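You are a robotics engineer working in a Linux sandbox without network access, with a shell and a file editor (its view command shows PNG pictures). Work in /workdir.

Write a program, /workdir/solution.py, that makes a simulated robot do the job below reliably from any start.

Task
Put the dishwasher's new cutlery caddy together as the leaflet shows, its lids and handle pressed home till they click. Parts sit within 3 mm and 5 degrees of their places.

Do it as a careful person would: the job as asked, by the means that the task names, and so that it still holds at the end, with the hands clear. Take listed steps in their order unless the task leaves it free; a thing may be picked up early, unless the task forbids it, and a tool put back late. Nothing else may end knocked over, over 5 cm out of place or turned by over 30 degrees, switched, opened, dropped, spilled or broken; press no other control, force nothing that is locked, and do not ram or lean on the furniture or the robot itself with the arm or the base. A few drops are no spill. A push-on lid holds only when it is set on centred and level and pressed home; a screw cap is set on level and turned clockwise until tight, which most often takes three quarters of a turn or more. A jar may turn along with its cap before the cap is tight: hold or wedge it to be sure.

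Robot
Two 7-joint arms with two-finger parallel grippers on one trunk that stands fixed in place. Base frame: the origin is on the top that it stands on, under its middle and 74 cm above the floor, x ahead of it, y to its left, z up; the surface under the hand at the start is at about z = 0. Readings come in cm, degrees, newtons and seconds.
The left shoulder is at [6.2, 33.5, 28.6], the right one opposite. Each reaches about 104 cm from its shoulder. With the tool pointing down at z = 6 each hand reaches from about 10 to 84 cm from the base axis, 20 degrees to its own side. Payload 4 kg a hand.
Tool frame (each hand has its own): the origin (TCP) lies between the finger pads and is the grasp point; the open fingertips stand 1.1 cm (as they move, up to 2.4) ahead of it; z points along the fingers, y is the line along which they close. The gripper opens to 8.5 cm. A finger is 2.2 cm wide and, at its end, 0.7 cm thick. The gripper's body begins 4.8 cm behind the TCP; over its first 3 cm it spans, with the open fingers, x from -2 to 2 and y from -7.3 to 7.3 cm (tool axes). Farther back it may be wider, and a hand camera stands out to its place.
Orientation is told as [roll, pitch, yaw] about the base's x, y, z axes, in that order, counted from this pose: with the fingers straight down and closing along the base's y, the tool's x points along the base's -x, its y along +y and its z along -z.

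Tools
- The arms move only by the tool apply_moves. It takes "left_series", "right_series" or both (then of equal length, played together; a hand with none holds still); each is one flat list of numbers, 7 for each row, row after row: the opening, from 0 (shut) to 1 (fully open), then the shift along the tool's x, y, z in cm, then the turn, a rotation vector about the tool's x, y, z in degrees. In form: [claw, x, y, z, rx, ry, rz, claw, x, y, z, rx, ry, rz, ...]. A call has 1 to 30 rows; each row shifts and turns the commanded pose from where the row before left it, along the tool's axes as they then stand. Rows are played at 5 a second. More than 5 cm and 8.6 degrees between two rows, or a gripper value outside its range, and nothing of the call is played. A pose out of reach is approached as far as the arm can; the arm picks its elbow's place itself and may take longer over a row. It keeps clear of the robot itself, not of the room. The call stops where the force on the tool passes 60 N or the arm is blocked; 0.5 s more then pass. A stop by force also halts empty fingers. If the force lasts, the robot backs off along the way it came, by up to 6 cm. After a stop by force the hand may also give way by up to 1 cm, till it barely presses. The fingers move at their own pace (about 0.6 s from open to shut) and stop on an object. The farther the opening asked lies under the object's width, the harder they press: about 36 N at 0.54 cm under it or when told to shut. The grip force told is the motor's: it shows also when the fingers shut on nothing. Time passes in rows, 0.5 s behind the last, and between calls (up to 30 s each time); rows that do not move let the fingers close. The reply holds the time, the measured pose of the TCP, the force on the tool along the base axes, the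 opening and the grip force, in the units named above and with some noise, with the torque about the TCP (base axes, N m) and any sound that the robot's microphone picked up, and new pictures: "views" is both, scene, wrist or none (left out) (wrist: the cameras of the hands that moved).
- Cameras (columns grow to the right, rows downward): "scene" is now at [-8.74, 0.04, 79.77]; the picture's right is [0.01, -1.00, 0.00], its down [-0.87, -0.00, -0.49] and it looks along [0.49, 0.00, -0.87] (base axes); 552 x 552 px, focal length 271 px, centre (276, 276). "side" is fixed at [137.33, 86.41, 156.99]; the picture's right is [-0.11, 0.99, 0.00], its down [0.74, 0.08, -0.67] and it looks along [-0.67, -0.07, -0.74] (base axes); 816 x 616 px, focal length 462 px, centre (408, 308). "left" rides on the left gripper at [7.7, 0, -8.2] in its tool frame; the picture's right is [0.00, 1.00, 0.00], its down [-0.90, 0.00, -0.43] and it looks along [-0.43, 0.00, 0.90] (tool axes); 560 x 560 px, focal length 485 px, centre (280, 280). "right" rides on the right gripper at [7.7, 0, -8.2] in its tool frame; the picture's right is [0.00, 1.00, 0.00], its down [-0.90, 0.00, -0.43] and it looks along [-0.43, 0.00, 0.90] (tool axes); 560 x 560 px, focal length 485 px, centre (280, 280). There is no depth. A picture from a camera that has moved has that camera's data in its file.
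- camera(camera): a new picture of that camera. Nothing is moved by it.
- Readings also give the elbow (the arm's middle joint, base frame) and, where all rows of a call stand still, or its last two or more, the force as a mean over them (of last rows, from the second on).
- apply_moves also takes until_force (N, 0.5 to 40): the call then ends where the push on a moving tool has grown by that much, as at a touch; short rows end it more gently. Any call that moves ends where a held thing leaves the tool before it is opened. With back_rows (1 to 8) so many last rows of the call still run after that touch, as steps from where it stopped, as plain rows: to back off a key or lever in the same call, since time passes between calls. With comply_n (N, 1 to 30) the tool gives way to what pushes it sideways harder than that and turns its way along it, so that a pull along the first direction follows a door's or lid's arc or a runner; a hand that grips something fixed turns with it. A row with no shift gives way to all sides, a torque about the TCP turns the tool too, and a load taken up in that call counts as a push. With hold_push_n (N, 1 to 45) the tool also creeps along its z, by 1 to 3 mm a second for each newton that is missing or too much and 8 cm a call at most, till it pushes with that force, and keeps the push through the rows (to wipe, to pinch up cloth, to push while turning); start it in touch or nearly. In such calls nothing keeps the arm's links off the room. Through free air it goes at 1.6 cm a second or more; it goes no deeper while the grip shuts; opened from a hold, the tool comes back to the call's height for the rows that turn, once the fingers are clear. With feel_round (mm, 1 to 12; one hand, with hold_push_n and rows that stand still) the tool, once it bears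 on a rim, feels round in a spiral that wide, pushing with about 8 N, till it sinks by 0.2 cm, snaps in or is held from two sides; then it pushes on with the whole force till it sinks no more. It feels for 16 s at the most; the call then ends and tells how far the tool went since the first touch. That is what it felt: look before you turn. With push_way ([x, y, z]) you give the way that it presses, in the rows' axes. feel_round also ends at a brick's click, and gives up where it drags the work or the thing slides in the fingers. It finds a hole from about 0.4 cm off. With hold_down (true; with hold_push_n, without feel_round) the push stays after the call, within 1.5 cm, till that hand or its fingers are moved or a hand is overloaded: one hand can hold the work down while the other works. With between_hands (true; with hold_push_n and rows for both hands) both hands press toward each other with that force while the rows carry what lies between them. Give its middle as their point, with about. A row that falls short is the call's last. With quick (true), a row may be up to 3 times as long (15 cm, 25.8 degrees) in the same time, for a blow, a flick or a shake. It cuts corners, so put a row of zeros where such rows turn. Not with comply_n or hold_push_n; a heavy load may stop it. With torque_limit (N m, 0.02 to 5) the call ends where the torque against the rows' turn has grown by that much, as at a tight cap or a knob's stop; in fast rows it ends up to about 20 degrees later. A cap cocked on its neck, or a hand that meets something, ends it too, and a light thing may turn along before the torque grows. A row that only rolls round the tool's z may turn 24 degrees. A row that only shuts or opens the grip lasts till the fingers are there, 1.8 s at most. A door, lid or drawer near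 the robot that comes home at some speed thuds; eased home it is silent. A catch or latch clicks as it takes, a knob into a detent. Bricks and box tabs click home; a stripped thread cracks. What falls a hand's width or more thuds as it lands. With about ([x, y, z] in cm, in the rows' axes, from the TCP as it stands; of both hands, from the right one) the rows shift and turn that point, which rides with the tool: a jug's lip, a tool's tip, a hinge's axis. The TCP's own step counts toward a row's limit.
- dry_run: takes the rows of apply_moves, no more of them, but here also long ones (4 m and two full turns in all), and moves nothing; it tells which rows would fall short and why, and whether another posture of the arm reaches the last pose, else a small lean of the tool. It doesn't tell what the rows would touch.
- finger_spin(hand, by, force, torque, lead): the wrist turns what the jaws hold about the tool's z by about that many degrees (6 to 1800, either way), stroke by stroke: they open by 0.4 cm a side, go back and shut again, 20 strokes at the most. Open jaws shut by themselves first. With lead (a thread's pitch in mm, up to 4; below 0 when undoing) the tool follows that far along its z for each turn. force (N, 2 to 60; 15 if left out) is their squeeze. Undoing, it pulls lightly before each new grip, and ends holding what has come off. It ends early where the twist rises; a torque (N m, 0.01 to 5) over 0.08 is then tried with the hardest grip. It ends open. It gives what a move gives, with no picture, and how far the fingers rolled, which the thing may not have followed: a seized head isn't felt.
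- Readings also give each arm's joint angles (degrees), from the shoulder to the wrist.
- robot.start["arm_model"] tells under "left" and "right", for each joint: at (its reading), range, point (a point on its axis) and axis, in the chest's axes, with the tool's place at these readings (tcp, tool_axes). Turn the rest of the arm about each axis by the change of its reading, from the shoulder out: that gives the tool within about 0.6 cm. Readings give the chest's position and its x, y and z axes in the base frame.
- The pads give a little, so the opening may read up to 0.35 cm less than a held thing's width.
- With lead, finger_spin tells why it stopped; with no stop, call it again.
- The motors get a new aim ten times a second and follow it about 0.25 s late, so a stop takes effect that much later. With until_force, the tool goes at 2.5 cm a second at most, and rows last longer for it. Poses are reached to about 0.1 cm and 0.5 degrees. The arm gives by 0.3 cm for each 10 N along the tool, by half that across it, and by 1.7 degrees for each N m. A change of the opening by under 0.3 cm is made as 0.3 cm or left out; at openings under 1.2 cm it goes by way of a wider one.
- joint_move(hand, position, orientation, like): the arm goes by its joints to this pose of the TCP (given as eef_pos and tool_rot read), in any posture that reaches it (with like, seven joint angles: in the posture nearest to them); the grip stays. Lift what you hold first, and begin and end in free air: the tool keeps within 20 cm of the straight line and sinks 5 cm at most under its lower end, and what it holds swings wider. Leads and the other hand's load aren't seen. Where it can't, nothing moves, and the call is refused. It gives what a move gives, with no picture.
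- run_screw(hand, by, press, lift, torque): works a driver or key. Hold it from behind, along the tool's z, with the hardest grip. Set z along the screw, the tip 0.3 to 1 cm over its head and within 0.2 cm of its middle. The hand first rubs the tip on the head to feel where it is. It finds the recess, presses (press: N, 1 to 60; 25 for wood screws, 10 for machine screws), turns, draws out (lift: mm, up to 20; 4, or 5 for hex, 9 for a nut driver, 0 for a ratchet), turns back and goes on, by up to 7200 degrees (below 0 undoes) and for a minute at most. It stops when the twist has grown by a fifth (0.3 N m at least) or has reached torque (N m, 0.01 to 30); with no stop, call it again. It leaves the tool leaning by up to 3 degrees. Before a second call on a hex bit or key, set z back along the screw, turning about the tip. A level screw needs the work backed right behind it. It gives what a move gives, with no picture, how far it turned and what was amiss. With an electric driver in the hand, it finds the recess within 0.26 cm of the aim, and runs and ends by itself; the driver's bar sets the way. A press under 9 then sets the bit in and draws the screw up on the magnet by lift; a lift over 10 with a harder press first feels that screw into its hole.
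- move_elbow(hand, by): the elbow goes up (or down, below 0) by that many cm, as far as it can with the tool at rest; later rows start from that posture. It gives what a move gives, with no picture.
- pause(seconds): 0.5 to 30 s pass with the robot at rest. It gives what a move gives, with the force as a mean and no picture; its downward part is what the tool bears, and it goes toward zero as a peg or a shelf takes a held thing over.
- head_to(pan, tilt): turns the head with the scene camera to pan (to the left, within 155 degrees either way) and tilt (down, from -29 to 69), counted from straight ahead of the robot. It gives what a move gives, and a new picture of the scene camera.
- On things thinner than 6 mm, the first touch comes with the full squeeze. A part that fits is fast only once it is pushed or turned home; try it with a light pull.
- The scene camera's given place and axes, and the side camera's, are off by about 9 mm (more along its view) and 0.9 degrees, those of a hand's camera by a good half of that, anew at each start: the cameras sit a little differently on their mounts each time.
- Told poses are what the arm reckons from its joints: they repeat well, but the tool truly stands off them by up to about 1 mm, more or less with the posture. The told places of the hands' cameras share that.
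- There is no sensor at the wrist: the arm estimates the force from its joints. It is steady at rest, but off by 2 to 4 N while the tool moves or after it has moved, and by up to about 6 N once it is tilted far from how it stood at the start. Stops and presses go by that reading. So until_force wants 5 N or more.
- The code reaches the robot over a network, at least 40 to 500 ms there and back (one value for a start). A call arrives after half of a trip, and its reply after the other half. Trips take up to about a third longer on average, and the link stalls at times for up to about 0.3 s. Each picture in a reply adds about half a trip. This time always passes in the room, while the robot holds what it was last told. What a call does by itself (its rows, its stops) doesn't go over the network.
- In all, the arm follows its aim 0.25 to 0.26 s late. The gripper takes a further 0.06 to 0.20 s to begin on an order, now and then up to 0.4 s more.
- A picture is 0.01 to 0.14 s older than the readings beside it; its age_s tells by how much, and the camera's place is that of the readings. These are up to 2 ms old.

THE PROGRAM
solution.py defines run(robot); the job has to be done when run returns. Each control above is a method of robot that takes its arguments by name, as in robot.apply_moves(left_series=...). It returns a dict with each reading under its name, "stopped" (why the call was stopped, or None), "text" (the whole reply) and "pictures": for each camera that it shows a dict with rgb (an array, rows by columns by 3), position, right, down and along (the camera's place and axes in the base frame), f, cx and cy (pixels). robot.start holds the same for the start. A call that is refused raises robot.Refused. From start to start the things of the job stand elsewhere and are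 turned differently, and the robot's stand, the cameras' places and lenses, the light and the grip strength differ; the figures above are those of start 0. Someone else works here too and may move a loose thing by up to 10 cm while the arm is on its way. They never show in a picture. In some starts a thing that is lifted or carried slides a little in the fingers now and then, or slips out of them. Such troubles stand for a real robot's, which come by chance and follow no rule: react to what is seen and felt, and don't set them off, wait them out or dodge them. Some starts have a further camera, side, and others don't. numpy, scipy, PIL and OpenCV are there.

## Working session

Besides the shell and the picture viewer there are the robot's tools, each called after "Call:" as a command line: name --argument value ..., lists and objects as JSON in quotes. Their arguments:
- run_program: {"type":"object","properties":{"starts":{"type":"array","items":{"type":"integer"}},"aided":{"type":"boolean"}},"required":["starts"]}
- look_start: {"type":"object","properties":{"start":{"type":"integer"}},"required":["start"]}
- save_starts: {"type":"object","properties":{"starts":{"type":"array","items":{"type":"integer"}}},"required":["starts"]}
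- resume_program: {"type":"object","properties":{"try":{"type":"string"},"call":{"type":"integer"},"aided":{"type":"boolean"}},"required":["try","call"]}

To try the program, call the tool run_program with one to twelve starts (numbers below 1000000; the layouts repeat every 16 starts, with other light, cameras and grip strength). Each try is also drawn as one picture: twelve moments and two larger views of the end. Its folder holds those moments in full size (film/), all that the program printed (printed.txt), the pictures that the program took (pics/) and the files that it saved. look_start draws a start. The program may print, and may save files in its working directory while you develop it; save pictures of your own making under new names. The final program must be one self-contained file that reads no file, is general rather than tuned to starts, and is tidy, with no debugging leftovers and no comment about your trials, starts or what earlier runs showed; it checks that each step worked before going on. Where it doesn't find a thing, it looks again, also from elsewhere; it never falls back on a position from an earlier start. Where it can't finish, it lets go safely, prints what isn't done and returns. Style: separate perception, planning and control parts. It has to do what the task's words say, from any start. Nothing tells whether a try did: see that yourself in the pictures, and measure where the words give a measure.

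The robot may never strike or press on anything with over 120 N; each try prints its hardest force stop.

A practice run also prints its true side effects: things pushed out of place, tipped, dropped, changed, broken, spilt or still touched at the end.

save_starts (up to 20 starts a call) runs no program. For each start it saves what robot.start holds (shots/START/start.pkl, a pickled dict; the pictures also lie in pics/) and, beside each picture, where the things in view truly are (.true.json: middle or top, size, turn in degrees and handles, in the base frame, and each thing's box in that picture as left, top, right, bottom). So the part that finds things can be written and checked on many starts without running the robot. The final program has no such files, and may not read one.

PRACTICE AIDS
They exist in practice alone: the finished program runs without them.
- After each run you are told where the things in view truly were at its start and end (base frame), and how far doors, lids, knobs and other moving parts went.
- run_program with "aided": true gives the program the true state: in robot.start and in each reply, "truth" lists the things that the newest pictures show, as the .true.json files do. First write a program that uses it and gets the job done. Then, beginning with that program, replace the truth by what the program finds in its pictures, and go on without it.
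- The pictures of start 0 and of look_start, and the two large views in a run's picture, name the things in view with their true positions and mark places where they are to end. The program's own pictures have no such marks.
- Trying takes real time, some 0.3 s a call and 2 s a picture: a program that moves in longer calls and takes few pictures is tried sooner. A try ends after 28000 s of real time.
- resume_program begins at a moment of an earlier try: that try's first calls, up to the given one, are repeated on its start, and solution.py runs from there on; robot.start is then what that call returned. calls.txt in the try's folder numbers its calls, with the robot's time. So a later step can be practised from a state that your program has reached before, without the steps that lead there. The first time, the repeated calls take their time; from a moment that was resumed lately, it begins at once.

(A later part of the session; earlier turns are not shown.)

```bash
cd /workdir; ls; wc -l src/*; cat build.sh
```

```text
__pycache__
build.sh
pics
runs
shots
solution.py
src
start0
w
  162 src/a_geometry.py
  259 src/b_models.py
  325 src/c_perception.py
  128 src/d_grasps.py
  273 src/e_planning.py
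  227 src/f_control.py
  159 src/g_scout.py
  356 src/h_job.py
 1889 total
#!/bin/sh
# build.sh final | dev | exp FILE
cd /workdir
case $1 in
 final) cat src/*.py > solution.py;;
 dev) cat src/*.py w/z_dev.py w/z_trace.py > solution.py;;
 exp) cat src/*.py w/z_dev.py $2 > solution.py;;
esac
python3 -m py_compile solution.py && wc -l solution.py
```

```bash
cd /workdir; cat src/a_geometry.py src/b_models.py
```

```text
"""Puts the cutlery caddy together in the order of its leaflet.

The long divider, the three cross dividers, the four blue lids, the two orange lids and the handle
are found in pictures, measured again in the fingers, set in by touch and checked.
Lengths are in cm, angles in degrees and forces in newtons; poses are 4 x 4 matrices in the base frame.
"""
import contextlib
import copy
import functools
import itertools
from dataclasses import dataclass, field, replace

import cv2
import numpy as np
from scipy import ndimage
from scipy.optimize import least_squares
from scipy.spatial.transform import Rotation


# ----------------------------------------------------------------------------------------------
# Geometry
# ----------------------------------------------------------------------------------------------

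def frame(shift=(0, 0, 0), turn=(0, 0, 0)):
    """The pose with this origin and this rotation vector."""
    pose = np.eye(4)
    pose[:3, :3] = cv2.Rodrigues(np.radians(np.array(turn, float)))[0]
    pose[:3, 3] = shift
    return pose


def inverse(pose):
    back = np.eye(4)
    back[:3, :3] = pose[:3, :3].T
    back[:3, 3] = -pose[:3, :3].T @ pose[:3, 3]
    return back


def place(pose, points):
    return np.asarray(points, float) @ pose[:3, :3].T + pose[:3, 3]


def shifted(pose, x=0.0, y=0.0, z=0.0):
    """The pose moved along the base axes."""
    return frame((x, y, z)) @ pose


def at_height(pose, z):
    return shifted(pose, z=z - pose[2, 3])


def backed(tool, by):
    """The tool's pose drawn back along its fingers."""
    return tool @ frame((0, 0, -by))


def turn_between(first, second):
    """The rotation vector from one pose to the other, in the first one's axes."""
    return Rotation.from_matrix(first[:3, :3].T @ second[:3, :3]).as_rotvec(degrees=True)


def angle_between(first, second):
    return float(np.degrees(np.arccos(np.clip((np.sum(first[:3, :3] * second[:3, :3]) - 1) / 2, -1, 1))))


def distance(first, second):
    return float(np.linalg.norm(first[:3, 3] - second[:3, 3]))


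def heading(pose):
    return float(np.degrees(np.arctan2(pose[1, 0], pose[0, 0])))


def tilt(pose):
    return float(np.degrees(np.arccos(np.clip(pose[2, 2], -1, 1))))


def wrapped(angle, period=360.0):
    return (angle + period / 2) % period - period / 2


def unit(vector):
    return np.asarray(vector, float) / np.linalg.norm(vector)


def from_axes(y, z, origin=(0, 0, 0)):
    """The pose with this y axis and a z axis as near to the given one as it can be."""
    x = unit(np.cross(y, z))
    pose = frame(origin)
    pose[:3, :3] = np.column_stack([x, unit(y), np.cross(x, unit(y))])
    return pose


def swung(start, end, pivot):
    """The least turn about a point that takes one direction into another."""
    axis = np.cross(start, end)
    angle = np.degrees(np.arctan2(np.linalg.norm(axis), np.dot(start, end)))
    return frame(pivot, angle * axis / (np.linalg.norm(axis) + 1e-12)) @ frame(-np.asarray(pivot))


def level(pose):
    """The upright pose with the same origin and heading."""
    return frame(pose[:3, 3], (0, 0, heading(pose)))


def turned_like(pose, other):
    """Of a part's two ways round, the one nearer to another pose."""
    return min(pose, pose @ frame(turn=(0, 0, 180)), key=lambda way: angle_between(way, other))


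@dataclass
class Box:
    pose: np.ndarray
    half: np.ndarray

    @staticmethod
    def spanning(xs, ys, zs):
        ends = np.array([xs, ys, zs], float)
        return Box(frame(ends.mean(1)), np.ptp(ends, axis=1) / 2)

    def moved(self, pose):
        return Box(pose @ self.pose, self.half)

    def grown(self, margin):
        return Box(self.pose, self.half + margin)

    def crossing(self, start, ray):
        """How far along each ray from a point it enters the box, and how far it leaves it."""
        back = inverse(self.pose)
        start, ray = place(back, start), np.asarray(ray, float) @ back[:3, :3].T
        ray[np.abs(ray) < 1e-9] = 1e-9
        one, other = (-self.half - start) / ray, (self.half - start) / ray
        return np.minimum(one, other).max(-1), np.maximum(one, other).min(-1)

    def hides(self, eye, points):
        """Whether the box stands between the eye and each point."""
        enters, leaves = self.crossing(eye, points - eye)
        return (enters < leaves) & (leaves > 0) & (enters < 0.998)

    def corners(self):
        return place(self.pose, self.half * list(itertools.product((-1, 1), repeat=3)))


def corners_of(boxes):
    return np.vstack([box.corners() for box in boxes])


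def clearance(poses, boxes, obstacles):
    """The least gap, up to 5, between the obstacles and some boxes that ride through these poses."""
    moving = (np.array(poses)[:, None] @ np.array([box.pose for box in boxes])).reshape(-1, 1, 4, 4)
    seen = (np.array([inverse(box.pose) for box in obstacles]) @ moving).reshape(-1, 4, 4)
    own = np.tile([box.half for box in boxes], (len(poses), 1)).repeat(len(obstacles), 0)
    other = np.tile([box.half for box in obstacles], (len(moving), 1))
    offsets, edges = seen[:, :3, 3:], seen[:, :3, :3] * own[:, None]
    near = (np.abs(offsets[..., 0]) - other - np.abs(edges).sum(2)).max(1) < 5
    turned = seen[near, :3, :3].transpose(0, 2, 1)
    fixed = np.broadcast_to(np.eye(3), turned.shape)
    axes = np.concatenate([fixed, turned, np.cross(fixed[:, :, None], turned[:, None]).reshape(-1, 9, 3)], 1)
    lengths = np.linalg.norm(axes, axis=2)
    gaps = (np.abs(axes @ offsets[near]).sum(2) - np.abs(axes @ edges[near]).sum(2)
            - (np.abs(axes) * other[near, None]).sum(2)) / np.maximum(lengths, 1e-3)
    return float(np.where(lengths > 1e-3, gaps, -np.inf).max(1).min(initial=5.0))


# ----------------------------------------------------------------------------------------------
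# The parts and the hand
# ----------------------------------------------------------------------------------------------

UP = np.array([0.0, 0.0, 1.0])


class Outline:
    """Points on a part's edges.

    Each row holds a point, its edge's direction, the way into the face that it borders, that face's
    normal and, for an edge that counts only as silhouette, the normal of the face beyond it.
    """

    def __init__(self, rows=np.zeros((0, 15))):
        self.rows = rows

    def skyline(self):
        """The same edges, each counting only where the wall under it is turned away."""
        return Outline(np.hstack([self.rows[:, :12], -self.rows[:, 6:9]]))

    def edge(self, start, end, inward, normal=UP, beyond=(0, 0, 0), spacing=0.4):
        start, end = np.array(start, float), np.array(end, float)
        length = np.linalg.norm(end - start)
        count = max(1, round(length / spacing))
        points = start + np.outer((np.arange(count) + 0.5) / count, end - start)
        rest = np.concatenate([(end - start) / length, inward, normal, beyond])
        self.rows = np.vstack([self.rows, np.hstack([points, np.tile(rest, (count, 1))])])

    def rectangle(self, xs, ys, z, spacing=0.4, hole=False):
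        """Adds the border of a level face, or of a hole in one."""
        for end, way in ((0, 1), (1, -1)):
            way = -way if hole else way
            self.edge((xs[end], ys[0], z), (xs[end], ys[1], z), (way, 0, 0), spacing=spacing)
            self.edge((xs[0], ys[end], z), (xs[1], ys[end], z), (0, way, 0), spacing=spacing)

    def add(self, other, pose):
        turned = (other.rows.reshape(-1, 5, 3) @ pose[:3, :3].T).reshape(-1, 15)
        turned[:, :3] += pose[:3, 3]
        self.rows = np.vstack([self.rows, turned])

    def lattice(self, xs, ys):
        """Adds the holes of a divider's panel that lies level."""
        spans = []
        for (low, high), pitch in zip((xs, ys), (1.14, 1.28)):
            starts = np.linspace(low + 0.5, high - 0.2, round((high - low - 0.7) / pitch) + 1)
            spans.append(zip(starts[:-1], starts[1:] - 0.3))
        for hole in itertools.product(*spans):
            self.rectangle(*hole, 0, spacing=0.7, hole=True)

    def silhouette(self, box, along, rounding=0.0, spacing=0.5):
        """Adds those edges of a box, which may be rounded, that run along one of its axes."""
        first, second, length = np.eye(3)[[(along + 1) % 3, (along + 2) % 3, along]]
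        corners = []
        for quarter, signs in enumerate(((1, 1), (-1, 1), (-1, -1), (1, -1))):
            middle = box.pose[:3, 3] + (signs[0] * first + signs[1] * second) * (box.half - rounding)
            for angle in np.radians(90 * quarter + np.linspace(0, 90, 4 if rounding else 1)):
                corners.append(middle + rounding * (np.cos(angle) * first + np.sin(angle) * second))
        sides = np.roll(corners, -1, 0) - corners
        sides /= np.linalg.norm(sides, axis=1, keepdims=True)
        normals = np.cross(sides, length)
        reach = length * (box.half - rounding)
        for i, corner in enumerate(corners):
            self.edge(corner - reach, corner + reach, sides[i], normals[i], normals[i - 1], spacing)
            self.edge(corner - reach, corner + reach, -sides[i - 1], normals[i - 1], normals[i], spacing)


@dataclass(eq=False)
class Shape:
    """A kind of part. Its frame lies in the middle of its top face, with z up."""
    name: str
    colour: tuple               # weights of red, green and blue that make it stand out
    outline: Outline
    solids: list                # boxes that it fills
    height: float               # of its top face over its foot
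    spread: tuple               # how far it may stand from a rough upright pose, along and about its axes
    screens: list = field(default_factory=list)     # boxes that hide its own edges

    @property
    def length(self):
        return 2 * float(np.linalg.norm(self.outline.rows[:, :2], axis=1).max())

    @property
    def heading_step(self):
        return min(4.0, 45.0 / self.length)


BOARD_TOP = 0.8
SHELL_HEIGHT = 9.5
DIVIDER_HEIGHT = 9.1
DIVIDER_HALF = 0.2
CELL_PITCH = 5.9
SLOT_HALF = 0.25
LID_HALF = (2.85, 2.9)
LID_DEPTH = 0.8
TAB = Box.spanning((-1.55, 1.55), (-0.25, 0.25), (0, 1.5))
HANDLE_HEIGHT = 10.2


def shell_shape():
    outline = Outline()
    outline.rectangle((-5.6, 5.6), (-11.6, 11.6), 0, hole=True)
    for s in (1, -1):
        outline.edge((5.9 * s, -11.9, 0), (5.9 * s, 11.9, 0), (-s, 0, 0))
        outline.edge((-1.12, 13.35 * s, 0), (1.12, 13.35 * s, 0), (0, -s, 0), spacing=0.25)
        outline.rectangle((-0.92, 0.92), sorted((12.1 * s, 13.12 * s)), 0, spacing=0.3, hole=True)
        for t in (1, -1):
            outline.edge((1.2 * t, 11.9 * s, 0), (5.9 * t, 11.9 * s, 0), (0, -s, 0))
            outline.edge((1.12 * t, 12.0 * s, 0), (1.12 * t, 13.35 * s, 0), (-t, 0, 0), spacing=0.25)
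    solids = [Box.spanning((-5.9, 5.9), (-11.9, 11.9), (-SHELL_HEIGHT, 0)),
              Box.spanning((-1.12, 1.12), (-13.35, 13.35), (-3, 0))]
    return Shape("shell", (0, 0, 1), outline, solids, SHELL_HEIGHT, (1, 1, 0.08, 0.1, 0.1, 2))


def divider_shape(name, half_length, slots):
    """A plate that runs along x, with slots in its top edge at the given places."""
    outline = Outline()
    ends = [-half_length] + [s + d for s in slots for d in (-SLOT_HALF, SLOT_HALF)] + [half_length]
    for xs in zip(ends[::2], ends[1::2]):
        for s in (1, -1):
            outline.edge((xs[0], DIVIDER_HALF * s, 0), (xs[1], DIVIDER_HALF * s, 0), (0, -s, 0), spacing=0.3)
        for x, s in zip(xs, (1, -1)):
            outline.edge((x, -0.1, 0), (x, 0.1, 0), (s, 0, 0), spacing=0.05)
    plate = Box.spanning((-half_length, half_length), (-DIVIDER_HALF, DIVIDER_HALF), (-DIVIDER_HEIGHT, 0))
    outline.silhouette(plate, along=2)
    return Shape(name, (0, 0, 1), outline, [plate], DIVIDER_HEIGHT, (1, 1, 0.03, 2, 0.2, 3))


def lid_shape(name, colour, holes, pitch, width):
    """A square grid with a tab on top that runs along x."""
    outline = Outline()
    outline.rectangle((-LID_HALF[0], LID_HALF[0]), (-LID_HALF[1], LID_HALF[1]), 0, spacing=0.2)
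    for i, j in itertools.product(np.arange(holes) - (holes - 1) / 2, repeat=2):
        xs, ys = (k * p + np.array([-w, w]) / 2 for k, p, w in zip((i, j), pitch, width))
        outline.rectangle(xs, ys, 0, hole=True)
    plate = Box.spanning((-LID_HALF[0], LID_HALF[0]), (-LID_HALF[1], LID_HALF[1]), (-LID_DEPTH, 0))
    return Shape(name, colour, outline, [plate, TAB], LID_DEPTH, (1, 1, 1, 6, 6, 5), [TAB.grown(0.05)])


def handle_shape():
    """A bar that runs along x, with a leg at each end."""
    outline = Outline()
    bar = Box.spanning((-13.05, 13.05), (-0.8, 0.8), (-1.2, 0))
    legs = [Box.spanning((12.25 * s, 12.95 * s), (-0.75, 0.75), (-HANDLE_HEIGHT, -1.2)) for s in (1, -1)]
    outline.silhouette(bar, along=0, rounding=0.3, spacing=0.4)
    outline.silhouette(bar, along=1, rounding=0.3, spacing=0.1)
    for leg in legs:
        outline.silhouette(leg, along=2, spacing=0.8)
    return Shape("handle", (-1.2, 0, 0.5), outline, [bar] + legs, HANDLE_HEIGHT, (1, 1, 0.03, 2, 0.2, 3),
                 [bar.grown(-0.12)])


SHELL = shell_shape()
LONG_DIVIDER = divider_shape("long divider", 11.5, (-CELL_PITCH, 0, CELL_PITCH))
CROSS_DIVIDER = divider_shape("cross divider", 5.5, ())
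BLUE_LID = lid_shape("blue lid", (-0.6, 0, 1), 3, (1.635, 1.67), (1.365, 1.40))
ORANGE_LID = lid_shape("orange lid", (1, 0, 0), 7, (0.705, 0.72), (0.41, 0.43))
HANDLE = handle_shape()
LIDS = (BLUE_LID, ORANGE_LID)

SHELL_WALLS = [Box.spanning(np.multiply(xs, s), np.multiply(ys, s), (low, 0)) for s in (1, -1) for xs, ys, low in (
    ((5.6, 5.9), (-11.9, 11.9), -SHELL_HEIGHT), ((-5.9, 5.9), (11.6, 11.9), -SHELL_HEIGHT),
    ((-1.12, 1.12), (11.9, 13.35), -3))]

# Where a divider's slots are, and whether they open to the top (1) or to the bottom (-1).
SLOTS = {LONG_DIVIDER: ((-CELL_PITCH, 0, CELL_PITCH), 1), CROSS_DIVIDER: ((0,), -1)}

# Against the pale caddy a lid is told by its hue and by the edges that no wall adjoins.
OVER_CADDY = {lid: replace(lid, colour=hue, outline=lid.outline.skyline())
              for lid, hue in zip(LIDS, ((-1, 0, 1), (1, 0, -1)))}

# The clips on the board in which a part stands at first, in that part's frame.
CLIPS = {shape: [Box.spanning((x * s - half, x * s + half), (-wide, wide), (-shape.height, 2.2 - shape.height))
                 for s in (1, -1)]
         for shape, x, half, wide in ((LONG_DIVIDER, 8.8, 0.7, 0.6), (CROSS_DIVIDER, 3.35, 0.7, 0.6),
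                                      (HANDLE, 12.6, 0.9, 1.3))}


@dataclass
class Fallen:
    """How a part looks when it may lie any way round."""
    bare: Shape         # its silhouette
    full: Shape         # with its holes
    face: np.ndarray    # a frame in its middle whose z stands out of its broad side
    lookalikes: list    # turns of that frame that leave the silhouette as it is


def box_silhouette(box):
    outline = Outline()
    for axis in range(3):
        outline.silhouette(box, along=axis, spacing=0.4)
    return outline


def fallen_divider(shape):
    slots, slotted_side = SLOTS[shape]
    half, rise = shape.solids[0].half[::2]
    side = Outline()
    side.lattice((-half, half), sorted((0, -slotted_side * rise)))
    ends = [-half] + [slot + d for slot in slots for d in (-SLOT_HALF, SLOT_HALF)] + [half]
    for xs in zip(ends[::2], ends[1::2]):
        side.lattice(xs, sorted((0, slotted_side * rise)))
    for x, inward in zip(ends[1:-1], itertools.cycle((-1, 1))):
        side.edge((x, 0, 0), (x, slotted_side * rise, 0), (inward, 0, 0))
    face = frame((0, 0, -rise), (90, 0, 0))
    full = box_silhouette(shape.solids[0])
    for turn in (0, 180):
        full.add(side, face @ frame(turn=(0, turn, 0)) @ frame((0, 0, DIVIDER_HALF)))
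    return Fallen(replace(shape, outline=box_silhouette(shape.solids[0])), replace(shape, outline=full), face,
                  [(0, 0, 0), (0, 0, 180)])


def fallen_lid(shape):
    plate, hue = shape.solids[0], OVER_CADDY[shape].colour
    full = shape.outline.skyline()
    full.add(shape.outline.skyline(), frame((0, 0, -LID_DEPTH), (180, 0, 0)))
    return Fallen(replace(shape, colour=hue, outline=box_silhouette(plate), screens=[]),
                  replace(shape, colour=hue, outline=full), plate.pose,
                  [(0, 0, 0), (0, 0, 90), (180, 0, 0), (127.28, 127.28, 0)])


FALLEN = {LONG_DIVIDER: fallen_divider(LONG_DIVIDER),
          CROSS_DIVIDER: fallen_divider(CROSS_DIVIDER),
          BLUE_LID: fallen_lid(BLUE_LID),
          ORANGE_LID: fallen_lid(ORANGE_LID),
          HANDLE: Fallen(HANDLE, HANDLE, frame((0, 0, -3), (90, 0, 0)), [(0, 0, 0)])}

FINGER_REACH = 2.4
CAMERA_IN_TOOL = frame((7.7, 0, -8.2), (0, -25.5, 0)) @ frame(turn=(0, 0, 90))


def finger_reach(opening):
    """How far the fingertips stand ahead of the tool's origin."""
    return FINGER_REACH - 1.3 * (opening / 8.5) ** 2


def finger_boxes(opening):
    """The fingers and their links, in the tool's frame."""
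    tip = finger_reach(opening)
    inner = opening / 2
    knuckle = 6.4 + 0.9 * min(1.0, opening / 5)
    boxes = []
    for s in (1, -1):
        boxes.append(Box.spanning((-1.1, 1.1), (inner * s, (inner + 0.75) * s), (tip - 0.7, tip)))
        boxes.append(Box.spanning((-1.1, 1.1), (inner * s, (inner + 1.4) * s), (tip - 4.2, tip - 0.7)))
        for share, (near, far) in zip((0.25, 0.55, 0.85, 1), ((4.2, 5.4), (5.4, 6.6), (6.6, 7.8), (7.8, 11))):
            outer = inner + 2.2 + share * (knuckle - inner - 2.2)
            boxes.append(Box.spanning((-2, 2), (inner * (1 - share) * s, outer * s), (tip - far, tip - near)))
    return boxes


def hand_boxes(opening):
    """All of the hand with its camera and wrist, in the tool's frame."""
    return finger_boxes(opening) + [
        Box.spanning((-3.8, 3.8), (-3.8, 3.8), (-24, -8.6)),
        Box.spanning((3.8, 10.2), (-1.4, 1.4), (-12.5, -8.0)),
        Box.spanning((3.8, 8.2), (-4.6, 4.6), (-17.5, -13.8))]
```

```bash
cd /workdir; cat src/c_perception.py
```

```text
# ----------------------------------------------------------------------------------------------
# Perception: measuring in pictures
# ----------------------------------------------------------------------------------------------

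class View:
    """A picture, where it was taken from and the boxes known to stand in the way."""

    def __init__(self, picture, mount=np.eye(4), screens=()):
        self.rgb = picture["rgb"].astype(np.float32)
        self.focal = float(picture["f"])
        self.centre = np.array([picture["cx"], picture["cy"]], float) - 0.5
        self.told = frame(picture["position"])
        axes = np.column_stack([picture["right"], picture["down"], picture["along"]])
        self.told[:3, :3] = Rotation.from_matrix(axes).as_matrix()
        self.pose = self.told @ mount
        self.screens = list(screens)
        self._channels = {}

    def channel(self, colour):
        if colour not in self._channels:
            self._channels[colour] = self.rgb @ np.array(colour, np.float32)
        return self._channels[colour]

    def filled(self, colour):
        """The same view with the holes of lattices in one colour closed."""
        other = copy.copy(self)
        kernel = cv2.getStructuringElement(cv2.MORPH_ELLIPSE, (21, 21))
        other._channels = {colour: cv2.morphologyEx(cv2.GaussianBlur(self.channel(colour), (0, 0), 0.8),
                                                    cv2.MORPH_CLOSE, kernel)}
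        return other

    def pixels(self, points, pose=None):
        seen = place(inverse(self.pose if pose is None else pose), points)
        return self.centre + self.focal * seen[..., :2] / np.maximum(seen[..., 2:], 0.1)

    def on_plane(self, pixels, height):
        """Where the rays through these pixels meet a level plane."""
        flat = (np.asarray(pixels, float) - self.centre) / self.focal
        rays = np.concatenate([flat, np.ones_like(flat[..., :1])], -1) @ self.pose[:3, :3].T
        return self.pose[:3, 3] + rays * (height - self.pose[2, 3]) / np.minimum(rays[..., 2:], -0.05)

    def shows(self, points, screens=(), border=3):
        """Whether each point is in the picture and not hidden."""
        pixels = self.pixels(points)
        shown = ((pixels > border) & (pixels < np.array(self.rgb.shape[1::-1]) - 1 - border)).all(-1)
        for box in [*self.screens, *screens]:
            shown &= ~box.hides(self.pose[:3, 3], points)
        return shown

    def sample(self, image, pixels):
        pixels = pixels.astype(np.float32)
        return cv2.remap(image, pixels[..., 0], pixels[..., 1], cv2.INTER_LINEAR, borderMode=cv2.BORDER_REPLICATE)


@dataclass
class Sighting:
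    """A fitted pose, the share of the visible outline that lies on edges, and how much was visible."""
    pose: np.ndarray
    support: float
    points: int


def visible_outline(view, shape, pose, screens):
    """The outline points that a view shows: in the part's frame, as pixels, and their inward normals."""
    rows = shape.outline.rows
    to_eye = place(inverse(pose), view.pose[:3, 3]) - rows[:, :3]
    to_eye /= np.linalg.norm(to_eye, axis=1, keepdims=True)
    rows = rows[((to_eye * rows[:, 9:12]).sum(1) > 0) & ((to_eye * rows[:, 12:15]).sum(1) <= 0)]
    rows = rows[view.shows(place(pose, rows[:, :3]), [*screens, *(box.moved(pose) for box in shape.screens)])]
    pixels, ahead, inside = (view.pixels(place(pose, rows[:, :3] + step))
                             for step in (0, 0.01 * rows[:, 3:6], 0.01 * rows[:, 6:9]))
    normals = (ahead - pixels) @ [[0, 1], [-1, 0]]
    normals /= np.linalg.norm(normals, axis=1, keepdims=True) + 1e-12
    normals *= np.sign(((inside - pixels) * normals).sum(1, keepdims=True))
    return rows[:, :3], pixels, normals


def find_edges(view, colour, pixels, normals, reach):
    """The offset along each normal to the best rising edge within reach, and how clear that edge is."""
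    if not len(pixels):
        return np.zeros(0), np.zeros(0)
    step, pad = 0.25, 10
    offsets = np.arange(-round(reach / step) - pad, round(reach / step) + pad + 1) * step
    line = pixels[:, None] + offsets[None, :, None] * normals[:, None]
    along = (normals @ [[0, 1], [-1, 0]])[:, None]
    profile = np.mean([view.sample(view.channel(colour), line + k * along) for k in (-1.5, -0.5, 0.5, 1.5)], 0)
    slope = ndimage.gaussian_filter1d(profile, 0.7 / step, axis=1, order=1) / step
    before, middle, after = (slope[:, pad + k:slope.shape[1] - pad + k] for k in (-1, 0, 1))
    offsets = offsets[pad:-pad]
    merit = np.where((middle >= before) & (middle > after), middle, 0) * np.exp(-(offsets / reach) ** 2)
    best = np.arange(len(pixels)), merit.argmax(1)
    bend = np.minimum(before[best] - 2 * middle[best] + after[best], -1e-6)
    offset = offsets[best[1]] + step * np.clip((before[best] - after[best]) / (2 * bend), -1, 1)
    strength = np.where(merit[best] > 0, middle[best], 0)
    return offset, strength ** 2 / (strength ** 2 + 3.0 ** 2)


def fit_pose(shape, views, guess, spread, screens=(), reach=6.0, start=None):
    """Fits a part's outline to the edges in some views.

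    spread tells how far the pose may lie from the guess, along and about the part's own axes.
    """
    spread = np.append(spread, 0.3)
    state = np.zeros(7)     # shift, turn, and the pixels by which the part's colour bleeds outward
    if start is not None:
        state[:6] = np.concatenate([place(inverse(guess), start[:3, 3]), turn_between(guess, start)])
    nudges = np.diag([1e-3] * 3 + [1e-2] * 3 + [1e-2])

    def pose_of(values):
        return guess @ frame(values[:3], values[3:6])

    def matches(radius):
        found = []
        for view in views:
            points, pixels, normals = visible_outline(view, shape, pose_of(state), screens)
            offset, clarity = find_edges(view, shape.colour, pixels, normals, radius)
            found.append((view, points, pixels + offset[:, None] * normals, normals, clarity))
        return found

    def misses(values, found):
        pose = pose_of(values)
        return np.concatenate([((view.pixels(place(pose, points)) - edges) * normals).sum(1) - values[6]
                               for view, points, edges, normals, _ in found])

    for radius in np.geomspace(reach, 1.75, max(2, round(2.2 * np.log2(reach)))):
        found = matches(radius)
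        clarity = np.concatenate([match[4] for match in found])
        scale = max(0.45, radius / 4)
        for _ in range(4):
            miss = misses(state, found)
            slopes = np.column_stack([(misses(state + n, found) - miss) / n.sum() for n in nudges])
            weight = clarity / (1 + (miss / scale) ** 2) / (2.0 * scale) ** 2
            state -= np.linalg.solve(slopes.T @ (weight[:, None] * slopes) + np.diag(spread ** -2.0),
                                     slopes.T @ (weight * miss) + state / spread ** 2)
    found = matches(2.5)
    agree = np.concatenate([match[4] for match in found]) * np.exp(-(misses(state, found) / 1.2) ** 2)
    return Sighting(pose_of(state), float(agree.sum() / max(len(agree), 12)), len(agree))


def edge_directions(image, faint):
    """The image's slopes along its rows and columns, all about equally long unless they are faint."""
    slope = np.stack([ndimage.gaussian_filter(image, 0.8, order=order) for order in ((1, 0), (0, 1))], -1)
    return slope / (np.linalg.norm(slope, axis=-1, keepdims=True) + faint)


def match_edges(slope, spots, normals, size):
    """How well edges through these cells, counted from a centre, fit the slopes around every centre."""
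    stencil = np.zeros((2 * size + 1, 2 * size + 1, 2), np.float32)
    np.add.at(stencil, tuple(np.round(spots).astype(int).T + size), normals / len(spots))
    return cv2.matchTemplate(slope, stencil, cv2.TM_CCORR)


def scan_plane(view, shape, plane, radius, headings, cell=0.12, count=1, screens=()):
    """The likeliest poses of a part whose top face lies in a plane, around its origin, with their scores."""
    rows = shape.outline.rows
    rows = rows[(rows[:, 11] > 0.01) & (rows[:, 14] <= 0.01) & (rows[:, 2] > -0.5)]
    inward = rows[:, 6:8] / np.linalg.norm(rows[:, 6:8], axis=1, keepdims=True)
    size = int(np.linalg.norm(rows[:, :2], axis=1).max() / cell) + 2
    ticks = np.arange(-int(radius / cell) - size, int(radius / cell) + size + 1) * cell
    grid = np.stack([*np.meshgrid(ticks, ticks, indexing="ij"), np.zeros((len(ticks),) * 2)], -1)
    blur = max(0.3, 0.4 * cell * view.focal / distance(view.pose, plane))
    flat = view.sample(cv2.GaussianBlur(view.channel(shape.colour), (0, 0), blur), view.pixels(place(plane, grid)))
    slope = edge_directions(flat, 6.0)
    shown = view.shows(place(plane, grid[::3, ::3]), screens, border=1)
    slope *= shown.repeat(3, 0).repeat(3, 1)[:len(ticks), :len(ticks), None]
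    best = np.full((len(ticks) - 2 * size,) * 2, -1.0)
    turned = np.zeros_like(best)
    for angle in headings:
        turn = frame(turn=(0, 0, angle))[:2, :2]
        score = match_edges(slope, rows[:, :2] @ turn.T / cell, inward @ turn.T, size)
        turned[score > best] = angle
        best = np.maximum(best, score)
    peaks = np.argwhere(best == ndimage.maximum_filter(best, int(4.0 / cell)))
    peaks = sorted(map(tuple, peaks), key=lambda peak: -best[peak])[:count]
    return [(best[i, j], plane @ frame(grid[i + size, j + size], (0, 0, turned[i, j]))) for i, j in peaks]


def tab_share(view, shape, pose):
    """How well the lid's colour fills the place where its tab should hide the holes."""
    tab = [(x, y, 1.45) for x in np.linspace(-1.35, 1.35, 28) for y in (-0.1, 0.1)]
    return np.percentile(view.sample(view.channel(shape.colour), view.pixels(place(pose, [tab]))), 15)


def refine(shape, view, rough, screens=(), rises=(0,), radius=1.2):
    """The best fit among starts at several heights, and for a lid at several tilts, around a rough pose."""
    tips = [(0, 0, 0)]
    if shape in LIDS:
        rises = (-0.8, 0, 0.8)
        tips += [(11 * np.cos(angle), 11 * np.sin(angle), 0) for angle in np.arange(8) * np.pi / 4]
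    starts = []
    for rise, tip in itertools.product(rises, tips):
        plane = level(rough) @ frame(turn=tip)
        plane[:3, 3] = view.on_plane(view.pixels(rough[:3, 3]), rough[2, 3] + rise)
        starts += scan_plane(view, shape, plane, radius, np.arange(-3, 4) * shape.heading_step / 2, screens=screens)
    starts.sort(key=lambda start: -start[0])
    fits = [fit_pose(shape, [view], pose, shape.spread, screens, reach=3.5) for _, pose in starts[:3]]
    best = max(fits, key=lambda fit: fit.support)
    if shape in LIDS:
        other = fit_pose(shape, [view], best.pose @ frame(turn=(0, 0, 90)), shape.spread, screens, reach=3.5)
        best = max(best, other, key=lambda fit: tab_share(view, shape, fit.pose))
    return best


def search(shape, view, middle, radius, screens=(), count=1, rises=(0,)):
    """The upright parts of one kind that a view shows around a place, best first."""
    plane = frame((*middle[:2], BOARD_TOP + shape.height))
    headings = np.arange(-90, 0 if shape in LIDS else 90, shape.heading_step)
    cell = 0.12 if shape in LIDS else 0.2
    found = [refine(shape, view, pose, screens, rises)
             for score, pose in scan_plane(view, shape, plane, radius, headings, cell, count, screens) if score > 0.12]
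    return sorted(found, key=lambda sighting: -sighting.support)


def face_turns(look):
    """Rotations that spread the broad side's normal over the sky, with the part turned round about it."""
    spin_step, spin_range = (7, 180) if len(look.lookalikes) > 1 else (5, 360)
    for lean, count in ((0, 1), (20, 7), (37, 12), (52, 16), (66, 20), (80, 24)):
        for way in np.arange(count) * 2 * np.pi / count:
            leaning = frame(turn=(lean * np.cos(way), lean * np.sin(way), 0))
            for spin in np.arange(0, spin_range / (2 if len(look.lookalikes) > 2 else 1), spin_step):
                yield leaning @ frame(turn=(0, 0, spin))


def without_known_edges(slope, view, step, boxes):
    """Slopes on a grid over a picture, less those that the edges of known boxes account for."""
    for box in boxes:
        ends = view.pixels(box.corners()) / step
        for first, second in ((i, i | bit) for i in range(8) for bit in (1, 2, 4) if not i & bit):
            line = cv2.line(np.zeros(slope.shape[:2], np.uint8), *np.clip(ends[[first, second], ::-1], -9999, 9999).round().astype(int), 1, 2) > 0
            normal = unit((ends[second] - ends[first]) @ [[0, 1], [-1, 0]] + 1e-9)
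            slope[line] -= np.outer(slope[line] @ normal, normal)
    return slope


def scan_fallen(shape, view, floor, known, count=10):
    """The likeliest rough poses of a part that lies any way round with its lowest point at about this height."""
    look, eye = FALLEN[shape], view.pose[:3, 3]
    step = min(shape.length / 24, 0.7) * view.focal / np.linalg.norm(view.on_plane(view.centre, floor) - eye)
    ticks = np.arange(0, view.rgb.shape[0], step)
    grid = np.stack(np.meshgrid(ticks, ticks, indexing="ij"), -1)
    image = cv2.GaussianBlur(view.filled(look.bare.colour).channel(look.bare.colour), (0, 0), 0.4 * step)
    slope = without_known_edges(edge_directions(view.sample(image, grid), 10.0), view, step, known)
    slope *= view.shows(view.on_plane(grid, floor))[..., None]
    corners = place(inverse(look.face), corners_of(shape.solids))
    empty, found = copy.copy(view), []
    empty.screens = []
    for turn in face_turns(look):
        middle = view.on_plane(view.centre, floor - place(turn, corners)[:, 2].min())
        facing = turn[:3, 2] @ unit(eye - middle)
        if facing > 0.35 and abs(turn[2, 0]) * shape.length < 16 and eye[2] > middle[2] + 8:
            pose = frame(middle) @ turn @ inverse(look.face)
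            _, pixels, normals = visible_outline(empty, look.bare, pose, ())
            spots = (pixels - view.centre) / step
            size = int(np.abs(spots).max()) + 1
            score = match_edges(np.pad(slope, ((size // 2,) * 2,) * 2 + ((0, 0),)), spots, normals, size)
            peak = np.unravel_index(score.argmax(), score.shape)
            there = view.on_plane((np.array(peak) + size - size // 2) * step, middle[2])
            pose = frame(there) @ swung(middle - eye, there - eye, (0, 0, 0)) @ frame(-middle) @ pose
            found.append((score[peak] * facing ** 0.25, there, pose))
    chosen = []
    for _, there, pose in sorted(found, key=lambda entry: -entry[0]):
        near = [other for spot, other in chosen if np.linalg.norm(spot - there) < shape.length / 3]
        if len(near) < count / 2 and all(angle_between(turned_like(other, pose), pose) > 15 for other in near):
            chosen.append((there, pose))
        if len(chosen) == count:
            break
    return [pose for _, pose in chosen]


def settle(shape, views, rough, screens):
    """The best fit of a part in any pose: first of its silhouette, then of each way round with its holes."""
    look = FALLEN[shape]
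    filled = [view.filled(look.bare.colour) for view in views]
    pose = rough
    for some in (filled[:1], filled):
        pose = fit_pose(look.bare, some, pose, (3, 3, 3, 15, 15, 15), screens, reach=12).pose
    ways = [pose @ look.face @ frame(turn=turn) @ inverse(look.face) for turn in look.lookalikes]
    fits = [fit_pose(look.full, views, way, (1, 1, 1, 6, 6, 6), screens, reach=5) for way in ways]
    enough = 0.2 * len(look.full.outline.rows) * len(views)
    return max((replace(fit, support=fit.support * min(1, fit.points / enough)) for fit in fits), key=lambda fit: fit.support)


def locate(shape, views, guess, floors, screens):
    """A part in any pose: near a guess or else lying anywhere in the first view on one of some heights."""
    best = settle(shape, views, guess, screens)
    for floor in floors:
        if best.support < 0.8:
            fits = [settle(shape, views, rough, screens) for rough in scan_fallen(shape, views[0], floor, screens)]
            best = max([best, *fits], key=lambda fit: fit.support)
    return replace(best, pose=turned_like(best.pose, guess))


def held_lid(shape, view, expected, closing):
    """A lid in fingers that close along its x (0) or y (1). It may have slid down, along them or round."""
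    pinched, free = np.eye(3)[[closing, 1 - closing]]
    spread = np.concatenate([0.03 * pinched + 0.08 * free + 0.15 * UP, pinched + 0.3 * free + (0.3 if closing else 2) * UP])

    def best(alongs, tips):
        starts = [shifted(expected, z=-slide) @ frame(along * free, tip * pinched)
                  for slide, along, tip in itertools.product(np.arange(-0.2, 1.3, 0.2), alongs, tips)]
        fits = [fit_pose(OVER_CADDY[shape], [view], pose, spread, reach=5) for pose in starts]
        return max(fits, key=lambda fit: fit.support - 0.05 * distance(fit.pose, expected))
    sighting = best([0], [0])
    return sighting if sighting.support > 0.6 else best(np.arange(-3, 4) * 0.25, np.arange(-2, 3) * 6)


def calibrate_camera(views, shell_poses):
    """How a hand camera sits on its mount, and the shell's pose, from the shell as seen from several sides."""
    corners = np.array([(x, y, 0) for x in (-5.9, 5.9) for y in (-11.9, 0, 11.9)])
    seen = [view.pixels(place(pose, corners)) for view, pose in zip(views, shell_poses)]
    guess = level(shell_poses[0])
    spread = np.array([0.4] * 3 + [0.5] * 3 + [3, 3, 3, 0.05, 0.05, 3] + [0.03] * 3 * len(views))

    def misses(values):
        mount, shell = frame(values[:3], values[3:6]), guess @ frame(values[6:9], values[9:12])
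        errors = [view.pixels(place(shell, corners), shifted(view.told, *sag) @ mount) - pixels
                  for view, pixels, sag in zip(views, seen, values[12:].reshape(-1, 3))]
        return np.concatenate([np.ravel(errors) / 0.15, values / spread])

    result = least_squares(misses, np.zeros(len(spread)), x_scale=spread)
    values = result.x
    misfit = float(np.sqrt(np.mean(result.fun ** 2)))
    return frame(values[:3], values[3:6]), level(guess @ frame(values[6:9], values[9:12])), misfit
```

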